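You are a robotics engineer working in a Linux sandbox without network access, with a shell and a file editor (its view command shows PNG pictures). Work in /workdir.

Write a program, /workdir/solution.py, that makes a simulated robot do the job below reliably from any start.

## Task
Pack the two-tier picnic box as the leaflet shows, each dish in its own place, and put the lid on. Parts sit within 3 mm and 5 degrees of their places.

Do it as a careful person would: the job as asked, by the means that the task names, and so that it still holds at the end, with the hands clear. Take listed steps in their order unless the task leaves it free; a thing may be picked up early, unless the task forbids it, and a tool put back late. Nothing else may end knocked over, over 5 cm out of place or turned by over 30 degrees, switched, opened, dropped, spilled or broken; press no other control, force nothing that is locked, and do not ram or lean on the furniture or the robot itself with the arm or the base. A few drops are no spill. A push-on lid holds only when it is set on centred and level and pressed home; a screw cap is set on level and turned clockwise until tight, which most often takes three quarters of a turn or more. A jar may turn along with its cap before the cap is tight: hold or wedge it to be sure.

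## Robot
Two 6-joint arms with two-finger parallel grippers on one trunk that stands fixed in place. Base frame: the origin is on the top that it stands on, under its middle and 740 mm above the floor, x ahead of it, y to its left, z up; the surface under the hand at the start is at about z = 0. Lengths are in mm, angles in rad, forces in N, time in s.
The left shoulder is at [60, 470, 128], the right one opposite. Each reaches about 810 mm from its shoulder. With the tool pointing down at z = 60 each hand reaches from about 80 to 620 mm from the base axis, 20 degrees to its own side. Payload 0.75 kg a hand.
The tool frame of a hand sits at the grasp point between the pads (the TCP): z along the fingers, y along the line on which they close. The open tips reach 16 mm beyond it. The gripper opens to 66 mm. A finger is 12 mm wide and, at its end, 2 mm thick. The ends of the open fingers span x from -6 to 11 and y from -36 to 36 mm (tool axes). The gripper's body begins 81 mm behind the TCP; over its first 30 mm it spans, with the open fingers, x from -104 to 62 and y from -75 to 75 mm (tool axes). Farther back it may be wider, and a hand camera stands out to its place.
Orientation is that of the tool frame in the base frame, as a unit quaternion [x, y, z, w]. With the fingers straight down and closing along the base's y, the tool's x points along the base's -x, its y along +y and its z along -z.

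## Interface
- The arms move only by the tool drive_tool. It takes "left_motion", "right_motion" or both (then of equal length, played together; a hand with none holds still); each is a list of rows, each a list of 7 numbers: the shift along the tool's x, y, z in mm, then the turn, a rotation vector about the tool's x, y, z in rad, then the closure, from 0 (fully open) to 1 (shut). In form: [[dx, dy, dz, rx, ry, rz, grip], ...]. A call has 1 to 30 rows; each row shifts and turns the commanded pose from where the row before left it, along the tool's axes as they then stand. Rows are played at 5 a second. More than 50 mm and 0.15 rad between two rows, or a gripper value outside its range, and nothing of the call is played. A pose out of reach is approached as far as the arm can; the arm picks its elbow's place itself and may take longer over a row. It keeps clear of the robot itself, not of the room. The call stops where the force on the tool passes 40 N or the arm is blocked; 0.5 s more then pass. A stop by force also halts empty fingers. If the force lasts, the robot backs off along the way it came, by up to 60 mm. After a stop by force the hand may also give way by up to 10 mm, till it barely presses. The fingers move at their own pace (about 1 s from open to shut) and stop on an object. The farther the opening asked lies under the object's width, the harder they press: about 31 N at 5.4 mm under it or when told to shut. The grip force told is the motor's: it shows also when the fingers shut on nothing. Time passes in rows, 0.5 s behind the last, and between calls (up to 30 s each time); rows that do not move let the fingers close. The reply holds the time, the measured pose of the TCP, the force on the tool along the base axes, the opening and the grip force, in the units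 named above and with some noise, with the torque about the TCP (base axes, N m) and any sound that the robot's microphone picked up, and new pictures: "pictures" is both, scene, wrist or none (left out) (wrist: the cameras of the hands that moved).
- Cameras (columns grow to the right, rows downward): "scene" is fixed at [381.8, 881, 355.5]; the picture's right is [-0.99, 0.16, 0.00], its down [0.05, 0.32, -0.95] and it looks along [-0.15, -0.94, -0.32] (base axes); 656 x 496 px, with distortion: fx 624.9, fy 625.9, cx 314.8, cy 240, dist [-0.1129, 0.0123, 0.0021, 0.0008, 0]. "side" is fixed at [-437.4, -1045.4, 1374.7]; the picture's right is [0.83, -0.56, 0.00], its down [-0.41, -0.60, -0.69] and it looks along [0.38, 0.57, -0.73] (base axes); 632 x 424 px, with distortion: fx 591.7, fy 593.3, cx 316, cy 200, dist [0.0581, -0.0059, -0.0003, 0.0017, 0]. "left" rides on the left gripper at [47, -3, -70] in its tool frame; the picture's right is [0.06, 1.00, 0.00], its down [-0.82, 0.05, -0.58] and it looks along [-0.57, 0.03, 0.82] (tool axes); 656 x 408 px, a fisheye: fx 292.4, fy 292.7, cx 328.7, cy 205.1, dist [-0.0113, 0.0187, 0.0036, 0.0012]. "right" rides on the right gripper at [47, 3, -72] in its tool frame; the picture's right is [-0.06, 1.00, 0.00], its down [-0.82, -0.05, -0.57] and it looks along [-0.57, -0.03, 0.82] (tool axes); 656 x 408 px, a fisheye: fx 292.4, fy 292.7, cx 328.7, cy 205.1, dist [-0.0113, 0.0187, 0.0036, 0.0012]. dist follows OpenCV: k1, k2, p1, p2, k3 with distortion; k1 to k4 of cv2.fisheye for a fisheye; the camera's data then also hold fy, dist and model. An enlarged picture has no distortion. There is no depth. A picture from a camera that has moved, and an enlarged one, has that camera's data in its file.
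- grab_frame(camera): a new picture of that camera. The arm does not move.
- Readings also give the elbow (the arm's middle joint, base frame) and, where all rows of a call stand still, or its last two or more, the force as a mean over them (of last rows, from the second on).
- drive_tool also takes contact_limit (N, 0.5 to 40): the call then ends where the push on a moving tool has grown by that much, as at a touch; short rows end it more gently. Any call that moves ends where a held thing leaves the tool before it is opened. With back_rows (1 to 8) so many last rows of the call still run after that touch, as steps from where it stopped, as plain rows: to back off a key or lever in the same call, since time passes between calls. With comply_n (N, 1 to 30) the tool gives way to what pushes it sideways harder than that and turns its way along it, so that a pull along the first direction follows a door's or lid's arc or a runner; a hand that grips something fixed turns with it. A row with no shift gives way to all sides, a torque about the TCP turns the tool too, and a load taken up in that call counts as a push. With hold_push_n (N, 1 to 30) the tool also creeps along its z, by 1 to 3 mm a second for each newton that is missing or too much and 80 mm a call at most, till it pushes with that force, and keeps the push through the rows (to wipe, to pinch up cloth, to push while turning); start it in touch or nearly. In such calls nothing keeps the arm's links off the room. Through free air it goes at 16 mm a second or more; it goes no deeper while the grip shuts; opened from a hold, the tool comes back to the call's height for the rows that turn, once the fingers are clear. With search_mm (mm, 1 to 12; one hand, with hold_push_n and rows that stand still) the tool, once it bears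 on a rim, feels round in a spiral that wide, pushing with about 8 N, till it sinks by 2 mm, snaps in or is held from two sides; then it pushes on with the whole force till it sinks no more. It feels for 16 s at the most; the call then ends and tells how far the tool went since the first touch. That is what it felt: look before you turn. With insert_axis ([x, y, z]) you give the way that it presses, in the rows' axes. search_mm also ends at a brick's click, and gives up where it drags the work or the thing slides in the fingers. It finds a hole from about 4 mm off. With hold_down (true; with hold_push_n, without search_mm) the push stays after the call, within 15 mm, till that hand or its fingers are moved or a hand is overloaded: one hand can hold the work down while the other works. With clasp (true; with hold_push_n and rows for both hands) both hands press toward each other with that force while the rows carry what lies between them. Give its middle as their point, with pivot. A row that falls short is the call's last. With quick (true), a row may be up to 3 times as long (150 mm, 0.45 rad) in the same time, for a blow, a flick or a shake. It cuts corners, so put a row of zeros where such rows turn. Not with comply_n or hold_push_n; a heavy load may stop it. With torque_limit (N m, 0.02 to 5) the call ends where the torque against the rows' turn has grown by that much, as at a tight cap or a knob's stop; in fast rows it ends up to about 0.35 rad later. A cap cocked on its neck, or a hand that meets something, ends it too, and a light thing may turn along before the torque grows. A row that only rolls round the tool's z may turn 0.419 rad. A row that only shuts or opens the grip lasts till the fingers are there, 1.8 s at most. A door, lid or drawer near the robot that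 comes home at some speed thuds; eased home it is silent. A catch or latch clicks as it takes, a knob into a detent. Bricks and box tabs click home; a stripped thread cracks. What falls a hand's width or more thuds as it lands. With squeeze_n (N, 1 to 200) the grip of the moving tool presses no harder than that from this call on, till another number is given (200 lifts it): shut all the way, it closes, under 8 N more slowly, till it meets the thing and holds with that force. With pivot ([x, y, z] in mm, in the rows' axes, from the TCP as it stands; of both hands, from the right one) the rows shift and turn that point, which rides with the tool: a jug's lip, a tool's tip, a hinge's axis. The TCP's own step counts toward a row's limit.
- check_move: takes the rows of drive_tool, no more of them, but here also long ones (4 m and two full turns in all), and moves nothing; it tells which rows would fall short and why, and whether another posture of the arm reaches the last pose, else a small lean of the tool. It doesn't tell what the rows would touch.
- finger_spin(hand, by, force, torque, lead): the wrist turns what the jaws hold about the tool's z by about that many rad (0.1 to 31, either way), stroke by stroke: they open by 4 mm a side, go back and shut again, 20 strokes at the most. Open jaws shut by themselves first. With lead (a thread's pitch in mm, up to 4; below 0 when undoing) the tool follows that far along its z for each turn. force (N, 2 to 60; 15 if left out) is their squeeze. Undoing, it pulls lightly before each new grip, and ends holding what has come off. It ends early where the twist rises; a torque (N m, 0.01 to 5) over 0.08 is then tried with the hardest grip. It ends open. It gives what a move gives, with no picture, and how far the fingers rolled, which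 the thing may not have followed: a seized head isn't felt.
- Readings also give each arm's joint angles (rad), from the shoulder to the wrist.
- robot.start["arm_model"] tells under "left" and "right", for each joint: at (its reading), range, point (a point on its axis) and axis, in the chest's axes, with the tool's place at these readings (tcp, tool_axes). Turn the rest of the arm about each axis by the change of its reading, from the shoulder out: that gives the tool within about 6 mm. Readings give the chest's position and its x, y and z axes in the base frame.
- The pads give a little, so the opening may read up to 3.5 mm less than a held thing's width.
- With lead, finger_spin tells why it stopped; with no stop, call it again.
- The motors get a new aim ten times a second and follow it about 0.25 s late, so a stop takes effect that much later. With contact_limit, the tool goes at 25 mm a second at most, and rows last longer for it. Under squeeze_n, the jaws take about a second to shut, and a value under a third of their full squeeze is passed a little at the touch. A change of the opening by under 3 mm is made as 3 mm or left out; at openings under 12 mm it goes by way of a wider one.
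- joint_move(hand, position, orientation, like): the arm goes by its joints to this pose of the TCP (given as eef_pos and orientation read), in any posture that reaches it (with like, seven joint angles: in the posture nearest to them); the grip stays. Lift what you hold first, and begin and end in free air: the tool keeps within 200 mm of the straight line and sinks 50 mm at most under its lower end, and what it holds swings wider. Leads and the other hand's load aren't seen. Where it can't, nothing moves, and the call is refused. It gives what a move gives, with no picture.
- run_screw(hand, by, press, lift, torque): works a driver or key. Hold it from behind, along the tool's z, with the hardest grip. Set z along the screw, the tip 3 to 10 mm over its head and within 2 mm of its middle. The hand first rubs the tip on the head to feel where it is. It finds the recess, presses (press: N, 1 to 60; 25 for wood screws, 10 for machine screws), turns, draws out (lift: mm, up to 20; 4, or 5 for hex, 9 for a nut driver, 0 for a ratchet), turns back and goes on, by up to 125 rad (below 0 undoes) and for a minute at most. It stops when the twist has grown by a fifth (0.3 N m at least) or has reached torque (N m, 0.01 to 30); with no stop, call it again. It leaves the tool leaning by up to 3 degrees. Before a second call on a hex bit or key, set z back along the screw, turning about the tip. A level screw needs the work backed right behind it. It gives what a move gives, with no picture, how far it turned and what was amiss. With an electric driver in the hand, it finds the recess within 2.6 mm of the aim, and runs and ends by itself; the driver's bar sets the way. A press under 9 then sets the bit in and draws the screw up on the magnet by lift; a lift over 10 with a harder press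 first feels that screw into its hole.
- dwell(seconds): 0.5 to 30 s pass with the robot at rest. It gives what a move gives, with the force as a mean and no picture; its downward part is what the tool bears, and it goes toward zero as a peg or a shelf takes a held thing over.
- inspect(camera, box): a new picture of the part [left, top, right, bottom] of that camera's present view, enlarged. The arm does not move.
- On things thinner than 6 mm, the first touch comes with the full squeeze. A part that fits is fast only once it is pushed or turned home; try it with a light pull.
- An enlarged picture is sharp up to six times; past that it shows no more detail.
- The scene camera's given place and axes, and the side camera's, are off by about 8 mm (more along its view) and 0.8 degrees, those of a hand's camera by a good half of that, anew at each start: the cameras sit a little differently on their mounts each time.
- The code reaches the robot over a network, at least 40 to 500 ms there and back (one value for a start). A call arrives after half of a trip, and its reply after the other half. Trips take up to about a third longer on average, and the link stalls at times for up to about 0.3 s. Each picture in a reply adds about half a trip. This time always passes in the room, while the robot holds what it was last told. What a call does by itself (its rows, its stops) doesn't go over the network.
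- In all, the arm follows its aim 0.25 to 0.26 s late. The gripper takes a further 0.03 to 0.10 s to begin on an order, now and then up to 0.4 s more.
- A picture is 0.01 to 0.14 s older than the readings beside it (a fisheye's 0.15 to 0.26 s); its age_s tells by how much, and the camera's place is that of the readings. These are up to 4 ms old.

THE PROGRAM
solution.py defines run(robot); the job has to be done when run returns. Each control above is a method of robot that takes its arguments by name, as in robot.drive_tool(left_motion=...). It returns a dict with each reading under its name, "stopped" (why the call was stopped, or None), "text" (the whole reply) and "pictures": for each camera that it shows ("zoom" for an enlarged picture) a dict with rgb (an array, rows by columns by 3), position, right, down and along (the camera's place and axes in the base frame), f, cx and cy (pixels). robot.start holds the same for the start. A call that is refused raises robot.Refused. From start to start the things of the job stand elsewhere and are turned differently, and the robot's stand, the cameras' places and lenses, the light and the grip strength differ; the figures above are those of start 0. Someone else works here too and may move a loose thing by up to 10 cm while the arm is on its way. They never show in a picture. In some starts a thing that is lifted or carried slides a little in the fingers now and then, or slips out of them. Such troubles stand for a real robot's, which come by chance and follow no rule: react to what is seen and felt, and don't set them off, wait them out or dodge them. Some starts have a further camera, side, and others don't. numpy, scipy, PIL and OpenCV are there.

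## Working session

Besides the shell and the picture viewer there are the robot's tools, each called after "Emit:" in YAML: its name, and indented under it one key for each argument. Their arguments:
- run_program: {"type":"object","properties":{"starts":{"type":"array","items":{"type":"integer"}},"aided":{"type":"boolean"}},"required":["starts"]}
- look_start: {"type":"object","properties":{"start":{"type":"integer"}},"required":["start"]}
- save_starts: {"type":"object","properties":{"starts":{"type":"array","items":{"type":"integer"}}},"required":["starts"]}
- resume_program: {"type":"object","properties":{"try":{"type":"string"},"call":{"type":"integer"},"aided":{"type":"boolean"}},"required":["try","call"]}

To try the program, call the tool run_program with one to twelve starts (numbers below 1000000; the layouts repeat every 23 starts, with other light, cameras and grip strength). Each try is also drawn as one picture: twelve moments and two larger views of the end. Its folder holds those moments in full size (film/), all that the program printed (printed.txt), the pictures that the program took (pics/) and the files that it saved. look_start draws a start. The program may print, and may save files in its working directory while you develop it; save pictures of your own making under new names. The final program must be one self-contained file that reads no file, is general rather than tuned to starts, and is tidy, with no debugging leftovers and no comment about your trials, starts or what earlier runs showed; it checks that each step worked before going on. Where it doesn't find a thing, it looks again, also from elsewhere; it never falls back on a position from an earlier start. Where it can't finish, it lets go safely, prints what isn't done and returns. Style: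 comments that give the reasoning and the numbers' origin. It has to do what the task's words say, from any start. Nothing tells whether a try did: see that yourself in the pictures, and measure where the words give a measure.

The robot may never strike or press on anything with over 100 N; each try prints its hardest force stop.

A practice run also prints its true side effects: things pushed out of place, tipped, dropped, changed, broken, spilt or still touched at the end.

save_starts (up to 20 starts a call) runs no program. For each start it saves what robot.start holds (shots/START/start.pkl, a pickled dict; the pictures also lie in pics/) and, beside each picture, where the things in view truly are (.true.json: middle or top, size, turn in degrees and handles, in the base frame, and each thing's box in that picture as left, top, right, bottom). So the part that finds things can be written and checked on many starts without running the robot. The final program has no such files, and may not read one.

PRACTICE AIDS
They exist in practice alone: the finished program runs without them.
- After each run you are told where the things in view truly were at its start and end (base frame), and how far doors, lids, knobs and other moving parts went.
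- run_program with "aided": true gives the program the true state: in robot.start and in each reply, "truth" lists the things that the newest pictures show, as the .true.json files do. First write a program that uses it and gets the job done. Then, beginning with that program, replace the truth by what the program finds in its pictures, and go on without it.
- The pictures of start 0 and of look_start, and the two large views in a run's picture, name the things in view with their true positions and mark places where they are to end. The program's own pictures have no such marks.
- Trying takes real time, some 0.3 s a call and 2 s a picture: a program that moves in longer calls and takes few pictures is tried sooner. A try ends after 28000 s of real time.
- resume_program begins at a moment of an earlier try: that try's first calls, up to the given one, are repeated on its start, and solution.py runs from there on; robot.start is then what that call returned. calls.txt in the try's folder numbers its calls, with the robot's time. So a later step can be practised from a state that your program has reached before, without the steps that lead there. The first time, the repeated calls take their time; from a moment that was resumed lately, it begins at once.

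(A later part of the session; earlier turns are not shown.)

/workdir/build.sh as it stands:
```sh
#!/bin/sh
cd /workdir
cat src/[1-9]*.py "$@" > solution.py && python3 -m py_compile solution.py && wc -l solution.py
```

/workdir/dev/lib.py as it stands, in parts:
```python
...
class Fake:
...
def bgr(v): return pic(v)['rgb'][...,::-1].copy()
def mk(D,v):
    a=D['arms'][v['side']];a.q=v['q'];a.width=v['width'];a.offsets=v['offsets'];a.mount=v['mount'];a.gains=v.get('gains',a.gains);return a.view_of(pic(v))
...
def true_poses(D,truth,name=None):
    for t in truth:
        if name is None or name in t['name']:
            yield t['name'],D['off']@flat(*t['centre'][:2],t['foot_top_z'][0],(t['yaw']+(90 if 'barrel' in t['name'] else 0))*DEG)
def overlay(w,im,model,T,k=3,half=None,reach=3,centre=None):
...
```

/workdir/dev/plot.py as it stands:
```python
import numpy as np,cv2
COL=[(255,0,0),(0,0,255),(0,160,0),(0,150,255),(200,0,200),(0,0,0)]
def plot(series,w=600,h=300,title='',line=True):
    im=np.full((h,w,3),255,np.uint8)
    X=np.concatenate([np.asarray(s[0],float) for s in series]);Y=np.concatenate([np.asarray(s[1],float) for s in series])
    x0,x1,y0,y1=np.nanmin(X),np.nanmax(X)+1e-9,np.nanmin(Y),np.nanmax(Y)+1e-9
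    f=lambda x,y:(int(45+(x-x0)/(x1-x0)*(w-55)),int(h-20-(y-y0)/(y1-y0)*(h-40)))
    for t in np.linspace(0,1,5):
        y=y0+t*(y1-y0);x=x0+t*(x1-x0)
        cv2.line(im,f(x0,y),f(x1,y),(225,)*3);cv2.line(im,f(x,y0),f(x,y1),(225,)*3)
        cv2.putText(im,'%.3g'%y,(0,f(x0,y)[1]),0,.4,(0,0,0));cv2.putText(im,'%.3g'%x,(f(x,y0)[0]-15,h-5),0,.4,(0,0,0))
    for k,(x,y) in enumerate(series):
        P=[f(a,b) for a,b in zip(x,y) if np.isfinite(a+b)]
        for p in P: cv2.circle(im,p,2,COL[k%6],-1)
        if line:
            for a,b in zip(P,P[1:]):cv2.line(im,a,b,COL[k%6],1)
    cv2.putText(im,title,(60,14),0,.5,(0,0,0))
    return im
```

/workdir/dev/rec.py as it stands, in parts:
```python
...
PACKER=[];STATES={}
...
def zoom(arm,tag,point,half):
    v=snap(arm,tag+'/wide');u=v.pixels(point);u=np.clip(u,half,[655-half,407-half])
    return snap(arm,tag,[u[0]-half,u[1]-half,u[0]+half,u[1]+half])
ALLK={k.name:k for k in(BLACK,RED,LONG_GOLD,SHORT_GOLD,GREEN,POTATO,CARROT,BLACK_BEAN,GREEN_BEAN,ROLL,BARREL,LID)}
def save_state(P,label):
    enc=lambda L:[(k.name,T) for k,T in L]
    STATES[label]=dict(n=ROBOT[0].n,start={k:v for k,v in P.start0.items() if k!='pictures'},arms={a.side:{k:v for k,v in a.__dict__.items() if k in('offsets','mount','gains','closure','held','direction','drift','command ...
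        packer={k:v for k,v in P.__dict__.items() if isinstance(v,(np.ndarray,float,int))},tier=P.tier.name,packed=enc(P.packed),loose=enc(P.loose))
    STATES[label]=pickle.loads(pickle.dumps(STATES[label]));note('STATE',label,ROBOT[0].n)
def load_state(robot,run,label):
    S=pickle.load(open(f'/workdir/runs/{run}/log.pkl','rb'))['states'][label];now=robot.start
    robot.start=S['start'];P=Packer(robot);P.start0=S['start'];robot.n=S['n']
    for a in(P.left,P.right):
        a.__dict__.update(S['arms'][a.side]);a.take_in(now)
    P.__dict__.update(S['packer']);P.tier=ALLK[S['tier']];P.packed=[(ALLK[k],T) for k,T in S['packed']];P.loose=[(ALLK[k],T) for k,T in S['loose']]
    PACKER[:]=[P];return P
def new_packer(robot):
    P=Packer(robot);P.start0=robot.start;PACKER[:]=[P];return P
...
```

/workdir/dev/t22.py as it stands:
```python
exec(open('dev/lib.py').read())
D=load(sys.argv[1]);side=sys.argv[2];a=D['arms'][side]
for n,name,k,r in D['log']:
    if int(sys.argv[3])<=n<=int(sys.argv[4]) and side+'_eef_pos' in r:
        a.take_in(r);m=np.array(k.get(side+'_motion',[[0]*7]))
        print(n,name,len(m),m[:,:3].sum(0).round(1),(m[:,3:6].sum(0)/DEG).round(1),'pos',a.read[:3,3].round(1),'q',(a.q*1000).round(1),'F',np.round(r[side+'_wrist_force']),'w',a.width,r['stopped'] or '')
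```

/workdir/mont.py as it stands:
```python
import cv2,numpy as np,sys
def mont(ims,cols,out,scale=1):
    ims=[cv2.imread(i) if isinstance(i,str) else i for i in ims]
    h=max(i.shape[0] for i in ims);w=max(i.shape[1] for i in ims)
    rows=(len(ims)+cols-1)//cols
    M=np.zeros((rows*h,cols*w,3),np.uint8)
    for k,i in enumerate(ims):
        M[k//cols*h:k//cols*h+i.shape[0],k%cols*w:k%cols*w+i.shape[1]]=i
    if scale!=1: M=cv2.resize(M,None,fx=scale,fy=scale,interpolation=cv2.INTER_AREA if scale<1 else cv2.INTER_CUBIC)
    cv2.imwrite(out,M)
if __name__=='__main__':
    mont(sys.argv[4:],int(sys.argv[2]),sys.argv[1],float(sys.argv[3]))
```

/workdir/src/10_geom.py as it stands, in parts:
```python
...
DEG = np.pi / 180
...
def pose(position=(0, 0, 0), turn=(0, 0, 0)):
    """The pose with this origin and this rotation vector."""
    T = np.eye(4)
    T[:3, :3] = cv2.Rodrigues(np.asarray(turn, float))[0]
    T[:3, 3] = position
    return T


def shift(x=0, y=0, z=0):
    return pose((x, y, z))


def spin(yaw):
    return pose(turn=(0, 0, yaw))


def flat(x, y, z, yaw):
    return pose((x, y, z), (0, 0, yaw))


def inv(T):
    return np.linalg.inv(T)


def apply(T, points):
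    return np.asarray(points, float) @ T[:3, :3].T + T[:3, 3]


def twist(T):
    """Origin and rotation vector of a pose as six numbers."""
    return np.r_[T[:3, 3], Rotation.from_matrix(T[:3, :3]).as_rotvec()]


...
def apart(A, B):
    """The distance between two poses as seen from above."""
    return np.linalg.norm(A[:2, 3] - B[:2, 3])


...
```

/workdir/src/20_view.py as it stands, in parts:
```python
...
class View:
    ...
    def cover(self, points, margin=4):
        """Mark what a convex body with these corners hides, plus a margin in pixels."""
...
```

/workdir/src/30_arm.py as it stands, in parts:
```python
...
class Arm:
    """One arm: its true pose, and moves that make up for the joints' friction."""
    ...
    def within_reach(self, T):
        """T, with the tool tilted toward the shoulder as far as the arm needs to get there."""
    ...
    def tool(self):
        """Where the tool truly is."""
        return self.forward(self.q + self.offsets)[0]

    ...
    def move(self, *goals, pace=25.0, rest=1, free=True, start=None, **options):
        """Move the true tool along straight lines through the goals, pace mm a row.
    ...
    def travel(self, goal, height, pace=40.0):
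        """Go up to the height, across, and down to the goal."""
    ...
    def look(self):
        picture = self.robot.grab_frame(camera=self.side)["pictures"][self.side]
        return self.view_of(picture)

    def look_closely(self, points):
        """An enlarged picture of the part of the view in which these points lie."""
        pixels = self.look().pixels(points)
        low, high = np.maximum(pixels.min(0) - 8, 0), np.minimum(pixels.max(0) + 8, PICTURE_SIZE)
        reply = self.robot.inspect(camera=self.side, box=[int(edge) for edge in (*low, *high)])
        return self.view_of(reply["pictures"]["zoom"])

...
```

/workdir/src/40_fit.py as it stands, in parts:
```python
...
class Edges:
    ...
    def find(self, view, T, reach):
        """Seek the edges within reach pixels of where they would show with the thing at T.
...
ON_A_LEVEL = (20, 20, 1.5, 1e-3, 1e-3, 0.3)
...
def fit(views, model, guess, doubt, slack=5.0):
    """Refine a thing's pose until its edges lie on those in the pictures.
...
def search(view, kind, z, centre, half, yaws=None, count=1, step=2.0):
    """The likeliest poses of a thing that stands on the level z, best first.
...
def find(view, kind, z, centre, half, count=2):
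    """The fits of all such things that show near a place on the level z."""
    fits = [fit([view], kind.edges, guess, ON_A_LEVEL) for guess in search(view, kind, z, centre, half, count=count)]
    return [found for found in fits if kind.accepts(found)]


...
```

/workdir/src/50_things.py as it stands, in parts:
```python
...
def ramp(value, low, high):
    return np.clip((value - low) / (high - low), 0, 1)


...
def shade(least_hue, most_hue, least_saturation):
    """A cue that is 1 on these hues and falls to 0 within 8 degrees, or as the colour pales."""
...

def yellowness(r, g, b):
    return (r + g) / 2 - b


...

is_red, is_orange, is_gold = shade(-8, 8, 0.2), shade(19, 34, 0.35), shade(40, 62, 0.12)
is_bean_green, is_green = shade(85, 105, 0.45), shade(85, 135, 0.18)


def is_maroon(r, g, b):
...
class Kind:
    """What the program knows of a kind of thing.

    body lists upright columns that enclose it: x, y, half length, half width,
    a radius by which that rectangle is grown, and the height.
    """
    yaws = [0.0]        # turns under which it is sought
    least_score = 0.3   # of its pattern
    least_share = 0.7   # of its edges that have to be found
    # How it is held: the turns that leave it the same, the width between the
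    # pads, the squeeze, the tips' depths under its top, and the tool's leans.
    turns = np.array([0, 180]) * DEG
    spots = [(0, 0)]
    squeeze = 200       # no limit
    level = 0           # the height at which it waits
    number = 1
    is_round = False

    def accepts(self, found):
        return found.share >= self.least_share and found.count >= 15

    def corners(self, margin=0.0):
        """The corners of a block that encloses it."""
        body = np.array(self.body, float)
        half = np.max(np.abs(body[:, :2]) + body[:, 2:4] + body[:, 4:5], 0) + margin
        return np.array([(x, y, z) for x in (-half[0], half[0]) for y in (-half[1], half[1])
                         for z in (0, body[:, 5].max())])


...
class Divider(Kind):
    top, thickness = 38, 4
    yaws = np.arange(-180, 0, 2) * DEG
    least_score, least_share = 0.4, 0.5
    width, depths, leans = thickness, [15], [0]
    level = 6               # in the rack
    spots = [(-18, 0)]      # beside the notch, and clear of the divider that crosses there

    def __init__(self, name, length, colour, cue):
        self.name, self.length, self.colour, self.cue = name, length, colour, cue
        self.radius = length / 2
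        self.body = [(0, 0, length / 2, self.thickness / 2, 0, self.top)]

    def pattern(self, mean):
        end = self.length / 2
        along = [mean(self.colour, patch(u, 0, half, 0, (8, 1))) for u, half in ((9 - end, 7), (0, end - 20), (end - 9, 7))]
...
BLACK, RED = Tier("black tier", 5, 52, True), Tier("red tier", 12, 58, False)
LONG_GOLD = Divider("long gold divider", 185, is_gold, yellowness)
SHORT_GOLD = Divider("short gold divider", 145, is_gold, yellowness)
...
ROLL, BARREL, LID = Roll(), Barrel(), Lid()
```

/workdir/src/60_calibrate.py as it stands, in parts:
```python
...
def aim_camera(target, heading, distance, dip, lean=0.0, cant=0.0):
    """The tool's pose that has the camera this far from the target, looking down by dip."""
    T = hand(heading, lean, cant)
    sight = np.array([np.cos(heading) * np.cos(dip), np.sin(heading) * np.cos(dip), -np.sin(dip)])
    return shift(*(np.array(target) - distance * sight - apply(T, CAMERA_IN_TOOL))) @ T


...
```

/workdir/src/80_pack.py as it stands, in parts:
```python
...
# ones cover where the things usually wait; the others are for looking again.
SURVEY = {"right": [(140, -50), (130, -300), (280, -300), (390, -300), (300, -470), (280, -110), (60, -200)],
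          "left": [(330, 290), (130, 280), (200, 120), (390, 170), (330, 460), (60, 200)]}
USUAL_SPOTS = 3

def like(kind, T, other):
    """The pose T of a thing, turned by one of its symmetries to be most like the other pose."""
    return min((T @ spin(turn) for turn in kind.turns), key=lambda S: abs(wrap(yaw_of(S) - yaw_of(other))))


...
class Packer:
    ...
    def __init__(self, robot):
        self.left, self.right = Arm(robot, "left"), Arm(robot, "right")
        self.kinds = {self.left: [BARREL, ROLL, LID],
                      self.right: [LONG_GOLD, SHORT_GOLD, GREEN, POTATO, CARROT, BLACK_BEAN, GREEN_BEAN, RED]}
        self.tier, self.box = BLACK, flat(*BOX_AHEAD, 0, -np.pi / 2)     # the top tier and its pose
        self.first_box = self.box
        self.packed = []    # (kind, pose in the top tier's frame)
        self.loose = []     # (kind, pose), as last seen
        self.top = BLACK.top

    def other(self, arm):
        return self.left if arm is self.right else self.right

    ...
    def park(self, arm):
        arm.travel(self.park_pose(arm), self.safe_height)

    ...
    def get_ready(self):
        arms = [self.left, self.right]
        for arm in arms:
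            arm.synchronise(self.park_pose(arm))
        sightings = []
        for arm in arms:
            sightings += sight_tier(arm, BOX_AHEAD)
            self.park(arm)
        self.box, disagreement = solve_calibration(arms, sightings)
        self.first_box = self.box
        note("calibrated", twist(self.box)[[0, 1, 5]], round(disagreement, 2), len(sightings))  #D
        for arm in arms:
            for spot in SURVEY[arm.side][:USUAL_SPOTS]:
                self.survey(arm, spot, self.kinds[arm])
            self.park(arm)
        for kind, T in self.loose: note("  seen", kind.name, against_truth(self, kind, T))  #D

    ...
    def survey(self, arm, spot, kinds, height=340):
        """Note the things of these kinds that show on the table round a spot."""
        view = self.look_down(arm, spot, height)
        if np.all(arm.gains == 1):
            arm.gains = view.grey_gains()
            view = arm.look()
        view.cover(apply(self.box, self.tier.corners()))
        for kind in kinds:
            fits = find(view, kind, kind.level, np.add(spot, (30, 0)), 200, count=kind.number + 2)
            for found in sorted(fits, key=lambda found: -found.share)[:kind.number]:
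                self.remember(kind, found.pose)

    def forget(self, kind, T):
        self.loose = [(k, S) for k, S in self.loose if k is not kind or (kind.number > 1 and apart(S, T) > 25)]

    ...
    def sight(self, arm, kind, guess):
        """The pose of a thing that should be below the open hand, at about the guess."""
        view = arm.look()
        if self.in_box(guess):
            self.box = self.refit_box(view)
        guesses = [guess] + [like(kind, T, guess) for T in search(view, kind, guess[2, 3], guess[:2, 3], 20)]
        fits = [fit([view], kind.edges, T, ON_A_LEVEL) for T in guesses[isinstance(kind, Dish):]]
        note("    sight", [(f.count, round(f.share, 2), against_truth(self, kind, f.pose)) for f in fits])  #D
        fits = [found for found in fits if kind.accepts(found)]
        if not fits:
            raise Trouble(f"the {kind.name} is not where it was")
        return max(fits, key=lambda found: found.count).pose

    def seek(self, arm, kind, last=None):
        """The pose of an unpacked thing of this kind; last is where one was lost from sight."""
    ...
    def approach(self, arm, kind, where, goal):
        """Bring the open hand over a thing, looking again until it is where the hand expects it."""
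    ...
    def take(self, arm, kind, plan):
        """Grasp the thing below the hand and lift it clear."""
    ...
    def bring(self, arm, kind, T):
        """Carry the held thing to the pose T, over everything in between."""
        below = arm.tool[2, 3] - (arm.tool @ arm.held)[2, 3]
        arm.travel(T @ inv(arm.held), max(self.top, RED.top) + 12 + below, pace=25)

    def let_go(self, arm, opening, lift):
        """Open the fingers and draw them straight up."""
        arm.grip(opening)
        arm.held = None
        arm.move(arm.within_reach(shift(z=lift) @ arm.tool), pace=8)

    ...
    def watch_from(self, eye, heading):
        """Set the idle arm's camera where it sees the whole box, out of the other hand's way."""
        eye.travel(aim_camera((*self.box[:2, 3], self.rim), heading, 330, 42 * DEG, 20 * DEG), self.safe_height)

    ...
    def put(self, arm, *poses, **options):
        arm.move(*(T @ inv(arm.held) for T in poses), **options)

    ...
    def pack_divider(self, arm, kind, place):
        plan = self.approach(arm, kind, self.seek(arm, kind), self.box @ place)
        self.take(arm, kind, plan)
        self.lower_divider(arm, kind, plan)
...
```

View /workdir/v/a.png

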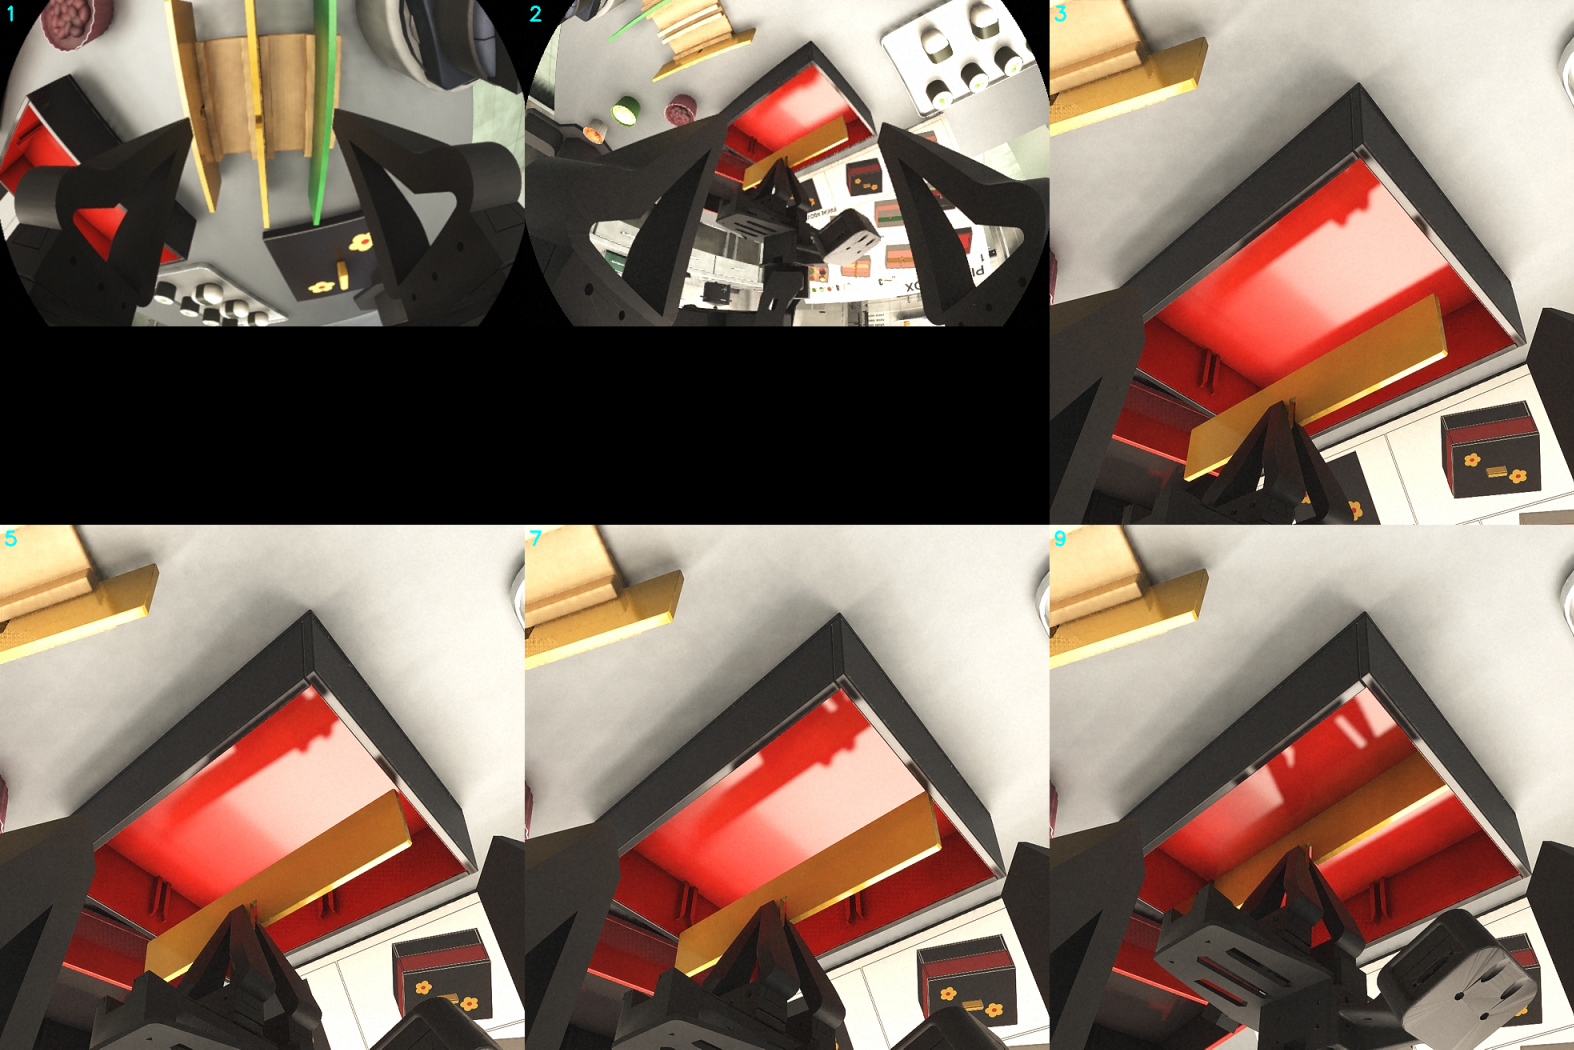

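```bash
cd /workdir && python3 dev/t22.py 020 right 57 73; sed -i 's/^def yellowness(r, g, b):/def goldness(r, g, b):\n    return g - b\n\n\ndef yellowness(r, g, b):/; s/is_gold, yellowness)/is_gold, goldness)/' src/50_things.py
cat >> dev/lib.py <<'E'
def note(*a): print(*a)
def off(A,B):
    t=twist(inv(A)@B);return np.r_[t[:3],t[3:]/DEG].round(1)
def load(run):
    d=glob.glob(f'/workdir/runs/{run}/log.pkl') or glob.glob(f'/workdir/runs/{run}*/log.pkl');assert len(d)==1,d
    D=pickle.load(open(d[0],'rb'))
    if 'arm_model' not in D['start']: D['start']=next(iter(D['states'].values()))['start']
    D['arms']={s:Arm(Fake(D['start']),s) for s in('left','right')}
    return D
E
cat > dev/t25.py <<'E'
exec(open('dev/lib.py').read())
D=load('020');V=D['views'];ims=[]
for i,P in((3,flat(10,0,66,np.pi)),(5,flat(3,0,53,np.pi)@pose(turn=(0,.065,0))),(7,flat(0,0,47,np.pi)),(9,flat(0,0,5,np.pi))):
    w=mk(D,V[i]);b=fit([w],BLACK.edges,V[i]['box'],(3,3,1,.004,.004,.02));f=fit([w],LONG_GOLD.edges,b.pose@P,(4,1,3,.01,.05,.01))
    print(f.count,f.share,off(b.pose,f.pose@spin(np.pi)),np.sqrt(np.diag(f.covariance))[:3])
    ims.append(overlay(w,bgr(V[i]),LONG_GOLD.edges,f.pose,k=1))
w=mk(D,V[1]);T=[g for n,g in true_poses(dict(off=V[1]['box']@inv(flat(340,0,0,-np.pi/2))),V[1]['truth'],'long')][0]@spin(np.pi)
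for d in(20,2):
    f=fit([w],LONG_GOLD.edges,T,(d,20,1.5,1e-3,1e-3,.3));print(off(T,f.pose),f.count,f.share)
ims.append(overlay(w,bgr(V[1]),LONG_GOLD.edges,T,k=2,half=(164,164),centre=(328,150)))
mont(ims[1:],2,'v/a.png')
E
python3 dev/t25.py
```

```text
57 drive_tool 7 [ 4.4  0.4 60.6] [ 0.5  2.3 -0.3] pos [131.3  11.1  43.8] q [1435.3  531.7 1425.1  -30.9 1160.5  267.1] F [0. 2. 2.] w 22.6 
58 drive_tool 4 [0. 0. 0.] [0. 0. 0.] pos [131.5  11.   42.7] q [1435.3  535.6 1422.2  -32.1 1163.7  262. ] F [-0. -1.  1.] w 2.7 
59 drive_tool 6 [ -7.6  -0.2 -63.5] [-0.5 -2.6  0. ] pos [133.5  12.7  84.2] q [1431.1  495.9 1343.6  -29.1 1283.2  253.3] F [-0.  0. -3.] w 2.7 
60 drive_tool 16 [ -14.9 -206.5   10.6] [  1.4   3.5 -24.9] pos [340.3 -12.  101.3] q [1034.6  678.   970.7  -35.3 1476.9 -583.5] F [-2. -0.  0.] w 2.7 
61 drive_tool 1 [0 0 0] [0. 0. 0.] pos [340.3 -12.  101.2] q [1034.6  678.   971.   -35.3 1476.6 -583.5] F [-1. -2.  0.] w 2.7 
64 drive_tool 2 [-10.2   2.3   1.2] [0.  2.9 0.7] pos [337.2  -4.1  97.1] q [1057.3  749.5  856.8  -63.3 1564.8 -548.4] F [-3. -7. -2.] w 2.7 
65 drive_tool 2 [ 0.4 -1.5 -0. ] [-0.3 -0.1 -0. ] pos [337.5  -3.2  97.3] q [1056.2  753.4  848.8  -59.4 1567.8 -548.3] F [-5. -8. -2.] w 2.7 
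66 drive_tool 4 [ 1.5  0.2 13.1] [-0.   0.7 -0.1] pos [338.4  -2.9  89.7] q [1055.2  765.5  852.1  -59.9 1558.7 -550. ] F [-0.  2.  2.] w 2.7 
69 drive_tool 16 [ -3.4  -0.7 -18.5] [ 1.2 -6.1  0.1] pos [339.5  -0.7  82.9] q [1044.3  728.7  940.8  -29.7 1455.2 -560.9] F [4. 6. 1.] w 2.7 
72 drive_tool 17 [ 4.   3.9 69.8] [-1.4  2.2 -0.3] pos [338.8  -1.2  39.8] q [1044.3  756.2 1036.   -28.4 1332.  -563.3] F [ 2.  5. 12.] w 2.7 
114 0.8382352941176471 [ 8.9  1.4 66.8  0.4 -0.5  0.4] [0.57 0.7  0.74]
94 0.6911764705882353 [ 2.3  0.2 54.1  0.5 -3.7 -0.4] [0.48 0.71 0.85]
97 0.7132352941176471 [-0.2  0.7 48.2  0.4 -0.1 -0.1] [0.54 0.72 0.85]
56 0.4117647058823529 [4.  0.3 5.3 0.4 0.3 0.1] [0.96 0.87 1.26]
[ 7.7 -0.2 -1.1 -0.  -0.  -0.1] 102 0.9902912621359223
[ 4.  -0.   1.5 -0.  -0.  -0.1] 99 0.9801980198019802
```

View /workdir/v/a.png

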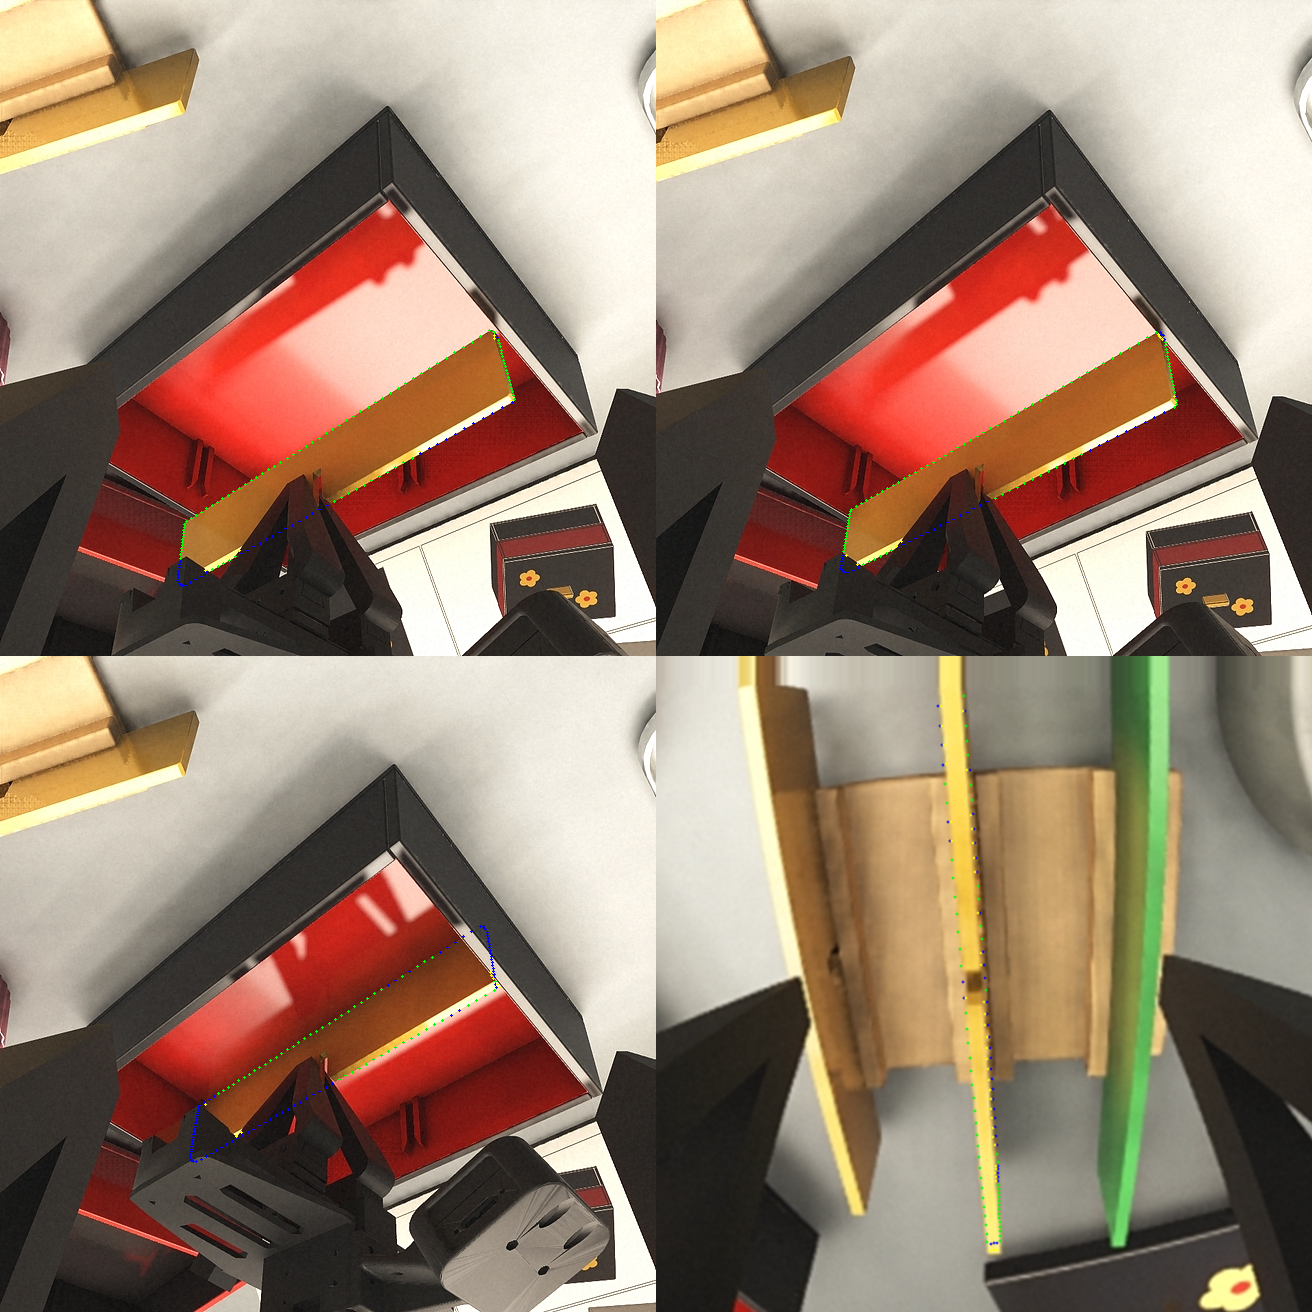

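```bash
cd /workdir && cat > dev/t26.py <<'E'
exec(open('dev/lib.py').read())
D=load('015');V=D['views'];ims=[]
for i in range(15,22):
    w=mk(D,V[i]);print(i,V[i]['side'],w.pose[:3,3]);ims.append(bgr(V[i]))
    if V[i]['side']=='right':
        w.cover(apply(V[i]['box'],BLACK.corners()))
        for k in(SHORT_GOLD,RED):
            for g in search(w,k,k.level,w.pose[:2,3]+(30,0),200,count=3):
                f=fit([w],k.edges,g,ON_A_LEVEL);print('  ',k.name,twist(f.pose)[[0,1,5]],f.count,round(f.share,2))
mont(ims[:6],2,'v/a.png')
E
python3 dev/t26.py
```

```text
15 left [329.2  274.18 335.  ]
16 left [135.21 273.52 341.57]
17 left [197.76 107.99 340.15]
18 right [140.89 -47.13 343.64]
   red tier [308.31 -67.53  -2.95] 39 0.48
   red tier [348.39 -59.62  -2.95] 31 0.33
   red tier [284.7  -51.8   -1.37] 34 0.41
19 right [140.89 -47.13 343.64]
   red tier [308.24 -67.52  -2.95] 39 0.48
   red tier [282.05 -52.43  -1.37] 31 0.37
   red tier [342.79 -60.7   -2.95] 32 0.34
20 right [ 128.53 -297.73  349.7 ]
   red tier [ 359.27 -427.23   -2.94] 30 0.35
   red tier [ 206.62 -305.66   -1.37] 40 0.33
   red tier [ 333.45 -432.29   -2.95] 24 0.3
21 right [ 283.94 -299.63  347.11]
   red tier [ 397.7  -264.98   -2.94] 72 0.62
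   red tier [ 220.7  -261.59   -1.36] 44 0.42
   red tier [ 416.58 -416.63   -2.94] 39 0.48
```

View /workdir/v/a.png

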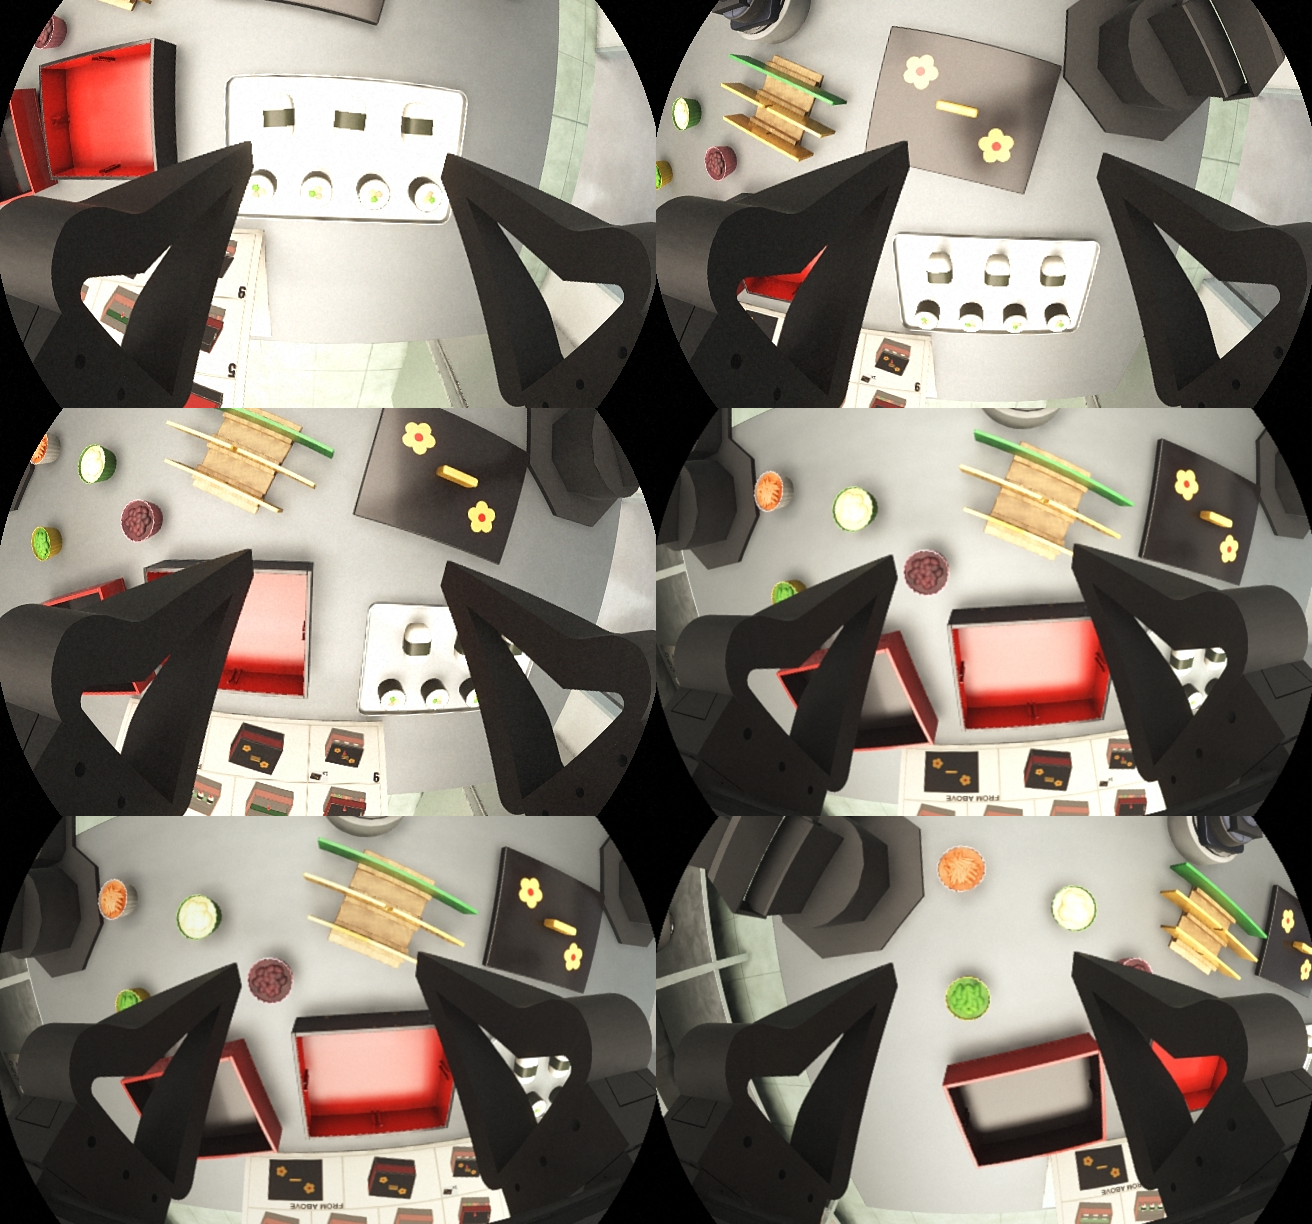

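```bash
cd /workdir && python3 - <<'E'
p='src/50_things.py';s=open(p).read()
s=s.replace('''is_red, is_orange, is_gold = shade(-8, 8, 0.2), shade(19, 34, 0.35), shade(40, 62, 0.12)
is_bean_green, is_green = shade(85, 105, 0.45), shade(85, 135, 0.18)

''','''is_orange, is_gold = shade(19, 34, 0.35), shade(40, 62, 0.12)
is_bean_green, is_green = shade(85, 105, 0.45), shade(85, 135, 0.18)


def is_red(r, g, b):
    return shade(-8, 8, 0.2)(r, g, b) * ramp(r - g, 12, 30)

''')
s=s.replace("spots = [(-18, 0)] ","spots = [(-20, 0)] ").replace('''    level = 6               # in the rack
''','''    level = 6               # in the rack
    doubt = (0.7, *ON_A_LEVEL[1:])      # seen end-on, its place along its length is hard to tell
''').replace('''    number = 1
''','''    number = 1
    doubt = ON_A_LEVEL  # of its place, when the hand comes to take it
''')
open(p,'w').write(s)
p='src/80_pack.py';s=open(p).read()
a=s.index('SURVEY = {');b=s.index('def like(')
s=s[:a]+'''SURVEY = {"right": [(185, 0), (135, -280), (290, -340), (370, -260), (300, -470), (240, -140), (90, -110), (420, -380)],
          "left": [(360, 290), (150, 260), (240, 140), (410, 190), (350, 450), (70, 200)]}


'''+s[b:]
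s=s.replace('''            for spot in SURVEY[arm.side][:USUAL_SPOTS]:
                self.survey(arm, spot, self.kinds[arm])
''','''            for spot in SURVEY[arm.side]:
                if any(self.missing(kind) for kind in self.kinds[arm]):
                    self.survey(arm, spot, self.kinds[arm])
''')
a=s.index('        for kind in kinds:\n            fits = find');b=s.index('    def forget(')
s=s[:a]+'''        for kind in filter(self.missing, kinds):
            fits = find(view, kind, kind.level, np.add(spot, (30, 0)), 200, count=kind.number + 2)
            for found in sorted(fits, key=lambda found: -found.share):
                if self.missing(kind) and all(apart(found.pose, T) > 25 for _, T in self.loose):
                    self.loose.append((kind, found.pose))

    def missing(self, kind):
        return self.to_pack.count(kind) > sum(k is kind for k, _ in self.loose)

'''+s[b:]
s=s.replace('''        self.top = BLACK.top
''','''        self.top = BLACK.top
        self.to_pack = [kind for kinds in self.kinds.values() for kind in kinds for _ in range(kind.number)]
''')
s=s.replace('fit([view], kind.edges, T, ON_A_LEVEL) for T in guesses','fit([view], kind.edges, T, kind.doubt) for T in guesses')
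open(p,'w').write(s)
p='dev/rec.py';s=open(p).read()
s=s.replace("loose=enc(P.loose))","loose=enc(P.loose),to_pack=[k.name for k in P.to_pack])").replace("    PACKER[:]=[P];return P\ndef new","    P.to_pack=[ALLK[k] for k in S['to_pack']];PACKER[:]=[P];STATES['from']=S;return P\ndef new")
open(p,'w').write(s)
E
cat > dev/e14.py <<'E'
def body(robot):
    P=new_packer(robot);P.get_ready();save_state(P,'ready');L,R=P.left,P.right
    for k,pl in((LONG_GOLD,flat(0,0,5,0)),(SHORT_GOLD,flat(0,0,5,np.pi/2))):
        TAG[0]=k.name;P.pack_divider(R,k,pl);P.packed.append((k,pl));P.to_pack.remove(k);save_state(P,k.name)
    for k,a,z,hd in((RED,R,46,-60),(LID,L,46,40)):
        TAG[0]=k.name;e=P.other(a)
        plan=P.approach(a,k,P.seek(a,k),P.box@shift(z=z));P.take(a,k,plan);P.bring(a,k,shift(z=40)@plan.goal);save_state(P,k.name+' held')
        a.look();P.watch_from(e,hd*DEG);e.look_closely(np.vstack([apply(P.box,BLACK.corners()),apply(a.tool@a.held,k.corners())]))
        a.move(a.within_reach(shift(-40,0,45)@a.tool));T=a.tool@a.held
        c=min(apply(T,k.corners())[::2],key=lambda c:c[0]+c[1]*a.sign)
        e.travel(aim_camera(c,hd*DEG*1.25,200,2*DEG,50*DEG),200);zoom(e,'corner',c,45);zoom(e,'corner',c,20)
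        P.park(e);P.bring(a,k,shift(z=30)@plan.start);P.put(a,shift(z=-2)@plan.start,pace=4,free=False);P.let_go(a,20,60);P.park(a)
E
./build.sh dev/rec.py dev/e14.py
```

```text
1436 solution.py
```

Emit:
run_program:
  starts: [3]
  aided: true

```text
start 3: the program ran to its end; ended at 192 s after 104 calls; force stops 0; side effects: picnic short is still touched; picture: runs/021_start3/film.png
truly, at the start (base frame, mm): red tier middle [381.0, -231.0, 29.0], turned -101.0 degrees; black lid middle [113.0, 244.0, 21.0], turned -90.0 degrees; long gold divider middle [165.0, -8.0, 25.0], turned -94.0 degrees; short gold divider middle [205.0, -11.0, 25.0], turned -94.0 degrees; green divider middle [125.0, -5.0, 25.0], turned -94.0 degrees; black bean cup middle [225.0, -170.0, 17.0], turned 91.0 degrees; green bean cup middle [209.0, -318.0, 17.0], turned 86.0 degrees; potato salad cup middle [102.0, -194.0, 17.0], turned 116.0 degrees; carrot salad cup middle [307.0, -461.0, 17.0], turned 86.0 degrees; rice barrel middle [332.0, 196.0, 19.0], turned -82.0 degrees; rice barrel middle [328.0, 270.0, 19.0], turned -89.0 degrees; rice barrel middle [323.0, 345.0, 19.0], turned -84.0 degrees; sushi roll middle [413.0, 180.0, 18.0], turned 94.0 degrees; sushi roll middle [409.0, 244.0, 18.0], turned 164.0 degrees; sushi roll middle [404.0, 307.0, 18.0], turned -126.0 degrees; sushi roll middle [400.0, 371.0, 18.0], turned -56.0 degrees
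truly, at the end (base frame, mm): red tier middle [381.0, -231.0, 29.0], turned -101.0 degrees; black lid middle [113.0, 244.0, 21.0], turned -90.0 degrees; long gold divider middle [340.0, 0.0, 24.0], turned -90.0 degrees; short gold divider middle [340.0, 0.0, 24.0], turned -180.0 degrees; green divider middle [125.0, -6.0, 25.0], turned -94.0 degrees; black bean cup middle [225.0, -170.0, 17.0], turned 91.0 degrees; green bean cup middle [209.0, -318.0, 17.0], turned 86.0 degrees; potato salad cup middle [102.0, -194.0, 17.0], turned 116.0 degrees; carrot salad cup middle [307.0, -461.0, 17.0], turned 86.0 degrees; rice barrel middle [332.0, 196.0, 19.0], turned -82.0 degrees; rice barrel middle [328.0, 270.0, 19.0], turned -89.0 degrees; rice barrel middle [323.0, 345.0, 19.0], turned -84.0 degrees; sushi roll middle [413.0, 180.0, 18.0], turned 94.0 degrees; sushi roll middle [409.0, 244.0, 18.0], turned 164.0 degrees; sushi roll middle [404.0, 307.0, 18.0], turned -126.0 degrees; sushi roll middle [400.0, 371.0, 18.0], turned -56.0 degrees
cked.append((k,pl));P.to_pack.remove(k);save_state(P,k.name)
                  ~~~~~~~~~~~~~~^^^^^^^^
  File "solution.py", line 1349, in pack_divider
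    self.lower_divider(arm, kind, plan)
    ~~~~~~~~~~~~~~~~~~^^^^^^^^^^^^^^^^^
  File "solution.py", line 1344, in lower_divider
    self.watch(eye, kind, arm.tool @ arm.held, between_pads)
    ~~~~~~~~~~^^^^^^^^^^^^^^^^^^^^^^^^^^^^^^^^^^^^^^^^^^^^^^
  File "solution.py", line 1318, in watch
    raise Trouble(f"the {kind.name} is not where the hand should have it")
<run_path>.Trouble: the short gold divider is not where the hand should have it
```

```bash
cd /workdir && cat runs/021*/notes.txt
```

```text
[32,v13] calibrated [337.9  -6.9  -1.6] 1.26 12
[54,v24]   seen rice barrel err[ 1.2 -0.4  1.1 -0.6]
[54,v24]   seen rice barrel err[ 0.9  0.6  1.  -1. ]
[54,v24]   seen rice barrel err[ 0.5  0.5  1.  -0.1]
[54,v24]   seen sushi roll err[ 1.4  0.  -0.5  0. ]
[54,v24]   seen sushi roll err[ 1.4  0.5 -0.7  0. ]
[54,v24]   seen sushi roll err[ 0.2 -0.2 -0.6  0. ]
[54,v24]   seen lid err[-0.2 -0.2 -0.8  0.5]
[54,v24]   seen sushi roll err[-0.2 -1.  -0.4  0. ]
[54,v24]   seen long gold divider err[ 2.2 -2.7  1.2  0.2]
[54,v24]   seen green divider err[ 0.  -2.7  0.5  0.1]
[54,v24]   seen potato salad cup err[ 1.5 -1.7 -0.   0. ]
[54,v24]   seen black bean cup err[ 1.2 -2.1 -0.6  0. ]
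[54,v24]   seen green bean cup err[ 1.7 -2.1 -0.2  0. ]
[54,v24]   seen carrot salad cup err[ 1.1  0.3 -0.1  0. ]
[54,v24]   seen red tier err[ 2.  -1.1 -2.4  0.2]
[54,v24]   seen short gold divider err[ 0.7 -0.9 -1.1  0.3]
[54,v24] STATE ready 54
[55,v24]   plan long gold divider 0.2 (0, 15, array([53. , 24.4])) 85 89
[57,v25]     sight [(86, 0.99, 'err[-0.6 -2.4  1.5  0.1]')]
[62,v25]     at grasp [0.7 0.3 0. ]
[63,v25]     width 2.8 25.7
[68,v27]     box 138 0.86 [ 0.1  0.5  0.9  0.1 -0.   0. ]
[68,v27]     watch 117 0.86 vs guess [ 1.3 -0.3 -0.1 -0.2 -0.1 -0.1] in box [  -2.    -0.6   65.1   -0.2    0.4 -179.9] err[0.4 0.  1.1 0.1]
[72,v29]     box 135 0.84 [ 0.1  0.5  0.8  0.1 -0.   0. ]
[72,v29]     watch 119 0.88 vs guess [-0.4 -0.3 -0.2 -0.  -0.2 -0.2] in box [   4.2   -0.4   52.9    5.7   -0.1 -179.7] err[ 0.6 -2.2  0.9  0.2] tilt 4
[75,v31]     box 132 0.82 [ 0.1  0.5  0.8  0.1 -0.1 -0. ]
[75,v31]     watch 115 0.85 vs guess [-0.6 -0.2 -0.7 -0.2 -0.1 -0.1] in box [ -0.1  -0.1  44.8  -0.4   0.2 179.9] err[ 0.8 -0.9  0.8 -0.1] tilt 1
[76,v31]     down [-0.5 -0.4  0.5  0.  -0.  -0.1] [1.1, 2.4, 9.1]
[78,v33]     box 118 0.74 [ 0.2  0.6  0.8  0.1 -0.1 -0. ]
[78,v33]     watch 37 0.27 vs guess [-0.5 -1.  -1.6  0.1 -1.5  1.1] in box [   1.1    1.4    3.9   -2.4   -0.2 -178.9] err[ 1.4 -1.1 -1.1  1. ]
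[82,v35]     box 140 0.88 [ 0.1  0.6  0.9  0.1 -0.1  0. ]
[82,v35]     watch 69 0.51 vs guess [-0.7 -0.4  0.9 -0.2 -1.   0.7] in box [   0.7    0.4    5.9   -1.5    0.4 -179.3] err[ 0.4 -0.7  0.9  0.7]
[83,v35] STATE long gold divider 83
[84,v35]   plan short gold divider 1.0 (0, 15, array([ 6.6, 37.7])) 85 -1
[86,v36]     sight [(116, 1.0, 'err[-0.5 -1.3 -0.4  0.1]'), (113, 0.97, 'err[-0.2  1.5 -2.4 -0. ]')]
[88,v36]     at grasp [0.2 0.8 0. ]
[89,v36]     width 2.8 25.6
[94,v38]     box 128 0.8 [ 0.4  0.3  0.8  0.1 -0.   0. ]
[94,v38]     watch 101 0.87 vs guess [ 1.  -0.4  0.7 -0.  -0.   0.2] in box [ 0.7  0.4 64.8 -0.3  0.3 90.1] err[ 0.4 -0.7 -0.2  0.1] tilt 1
[98,v40]     box 125 0.78 [ 0.4  0.4  0.8  0.1 -0.   0. ]
[98,v40]     watch 101 0.87 vs guess [ 0.5 -0.5 -0.2  0.  -0.1  0.1] in box [ 0.4 -2.8 53.1 -3.5  3.8 89.9] err[-0.9 -1.4 -0.9 -0. ] tilt 5
[101,v42]     box 123 0.77 [ 0.4  0.4  0.8  0.1 -0.   0. ]
[101,v42]     watch 89 0.77 vs guess [ 0.4 -0.3 -0.6 -0.  -0.   0.1] in box [ 1.1  1.5 46.6 -0.  -0.1 89.8] err[ 0.5 -1.1 -0.4 -0.2]
[102,v42]     down [ 0.6 -0.3  0.  -0.1 -0.2  0.3] [0.7, 0.1, 4.2]
[104,v44]     box 102 0.64 [ 0.5  0.4  0.8  0.1 -0.1 -0. ]
[104,v44]     watch 15 0.13 vs guess [ 3.2  0.2 -0.7 -0.1  1.3 -0. ] in box [ 0.   3.9  4.3 -1.1  0.7 90.2] err[ 3.9 -0.1 -0.7  0.2]
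[104,v44] Traceback (most recent call last):
  File "solution.py", line 1422, in run
    try: body(robot)
         ~~~~^^^^^^^
  File "solution.py", line 1428, in body
    TAG[0]=k.name;P.pack_divider(R,k,pl);P.packed.append((k,pl));P.to_pack.remove(k);save_state(P,k.name)
                  ~~~~~~~~~~~~~~^^^^^^^^
  File "solution.py", line 1349, in pack_divider
    self.lower_divider(arm, kind, plan)
    ~~~~~~~~~~~~~~~~~~^^^^^^^^^^^^^^^^^
  File "solution.py", line 1344, in lower_divider
    self.watch(eye, kind, arm.tool @ arm.held, between_pads)
    ~~~~~~~~~~^^^^^^^^^^^^^^^^^^^^^^^^^^^^^^^^^^^^^^^^^^^^^^
  File "solution.py", line 1318, in watch
    raise Trouble(f"the {kind.name} is not where the hand should have it")
<run_path>.Trouble: the short gold divider is not where the hand should have it
```

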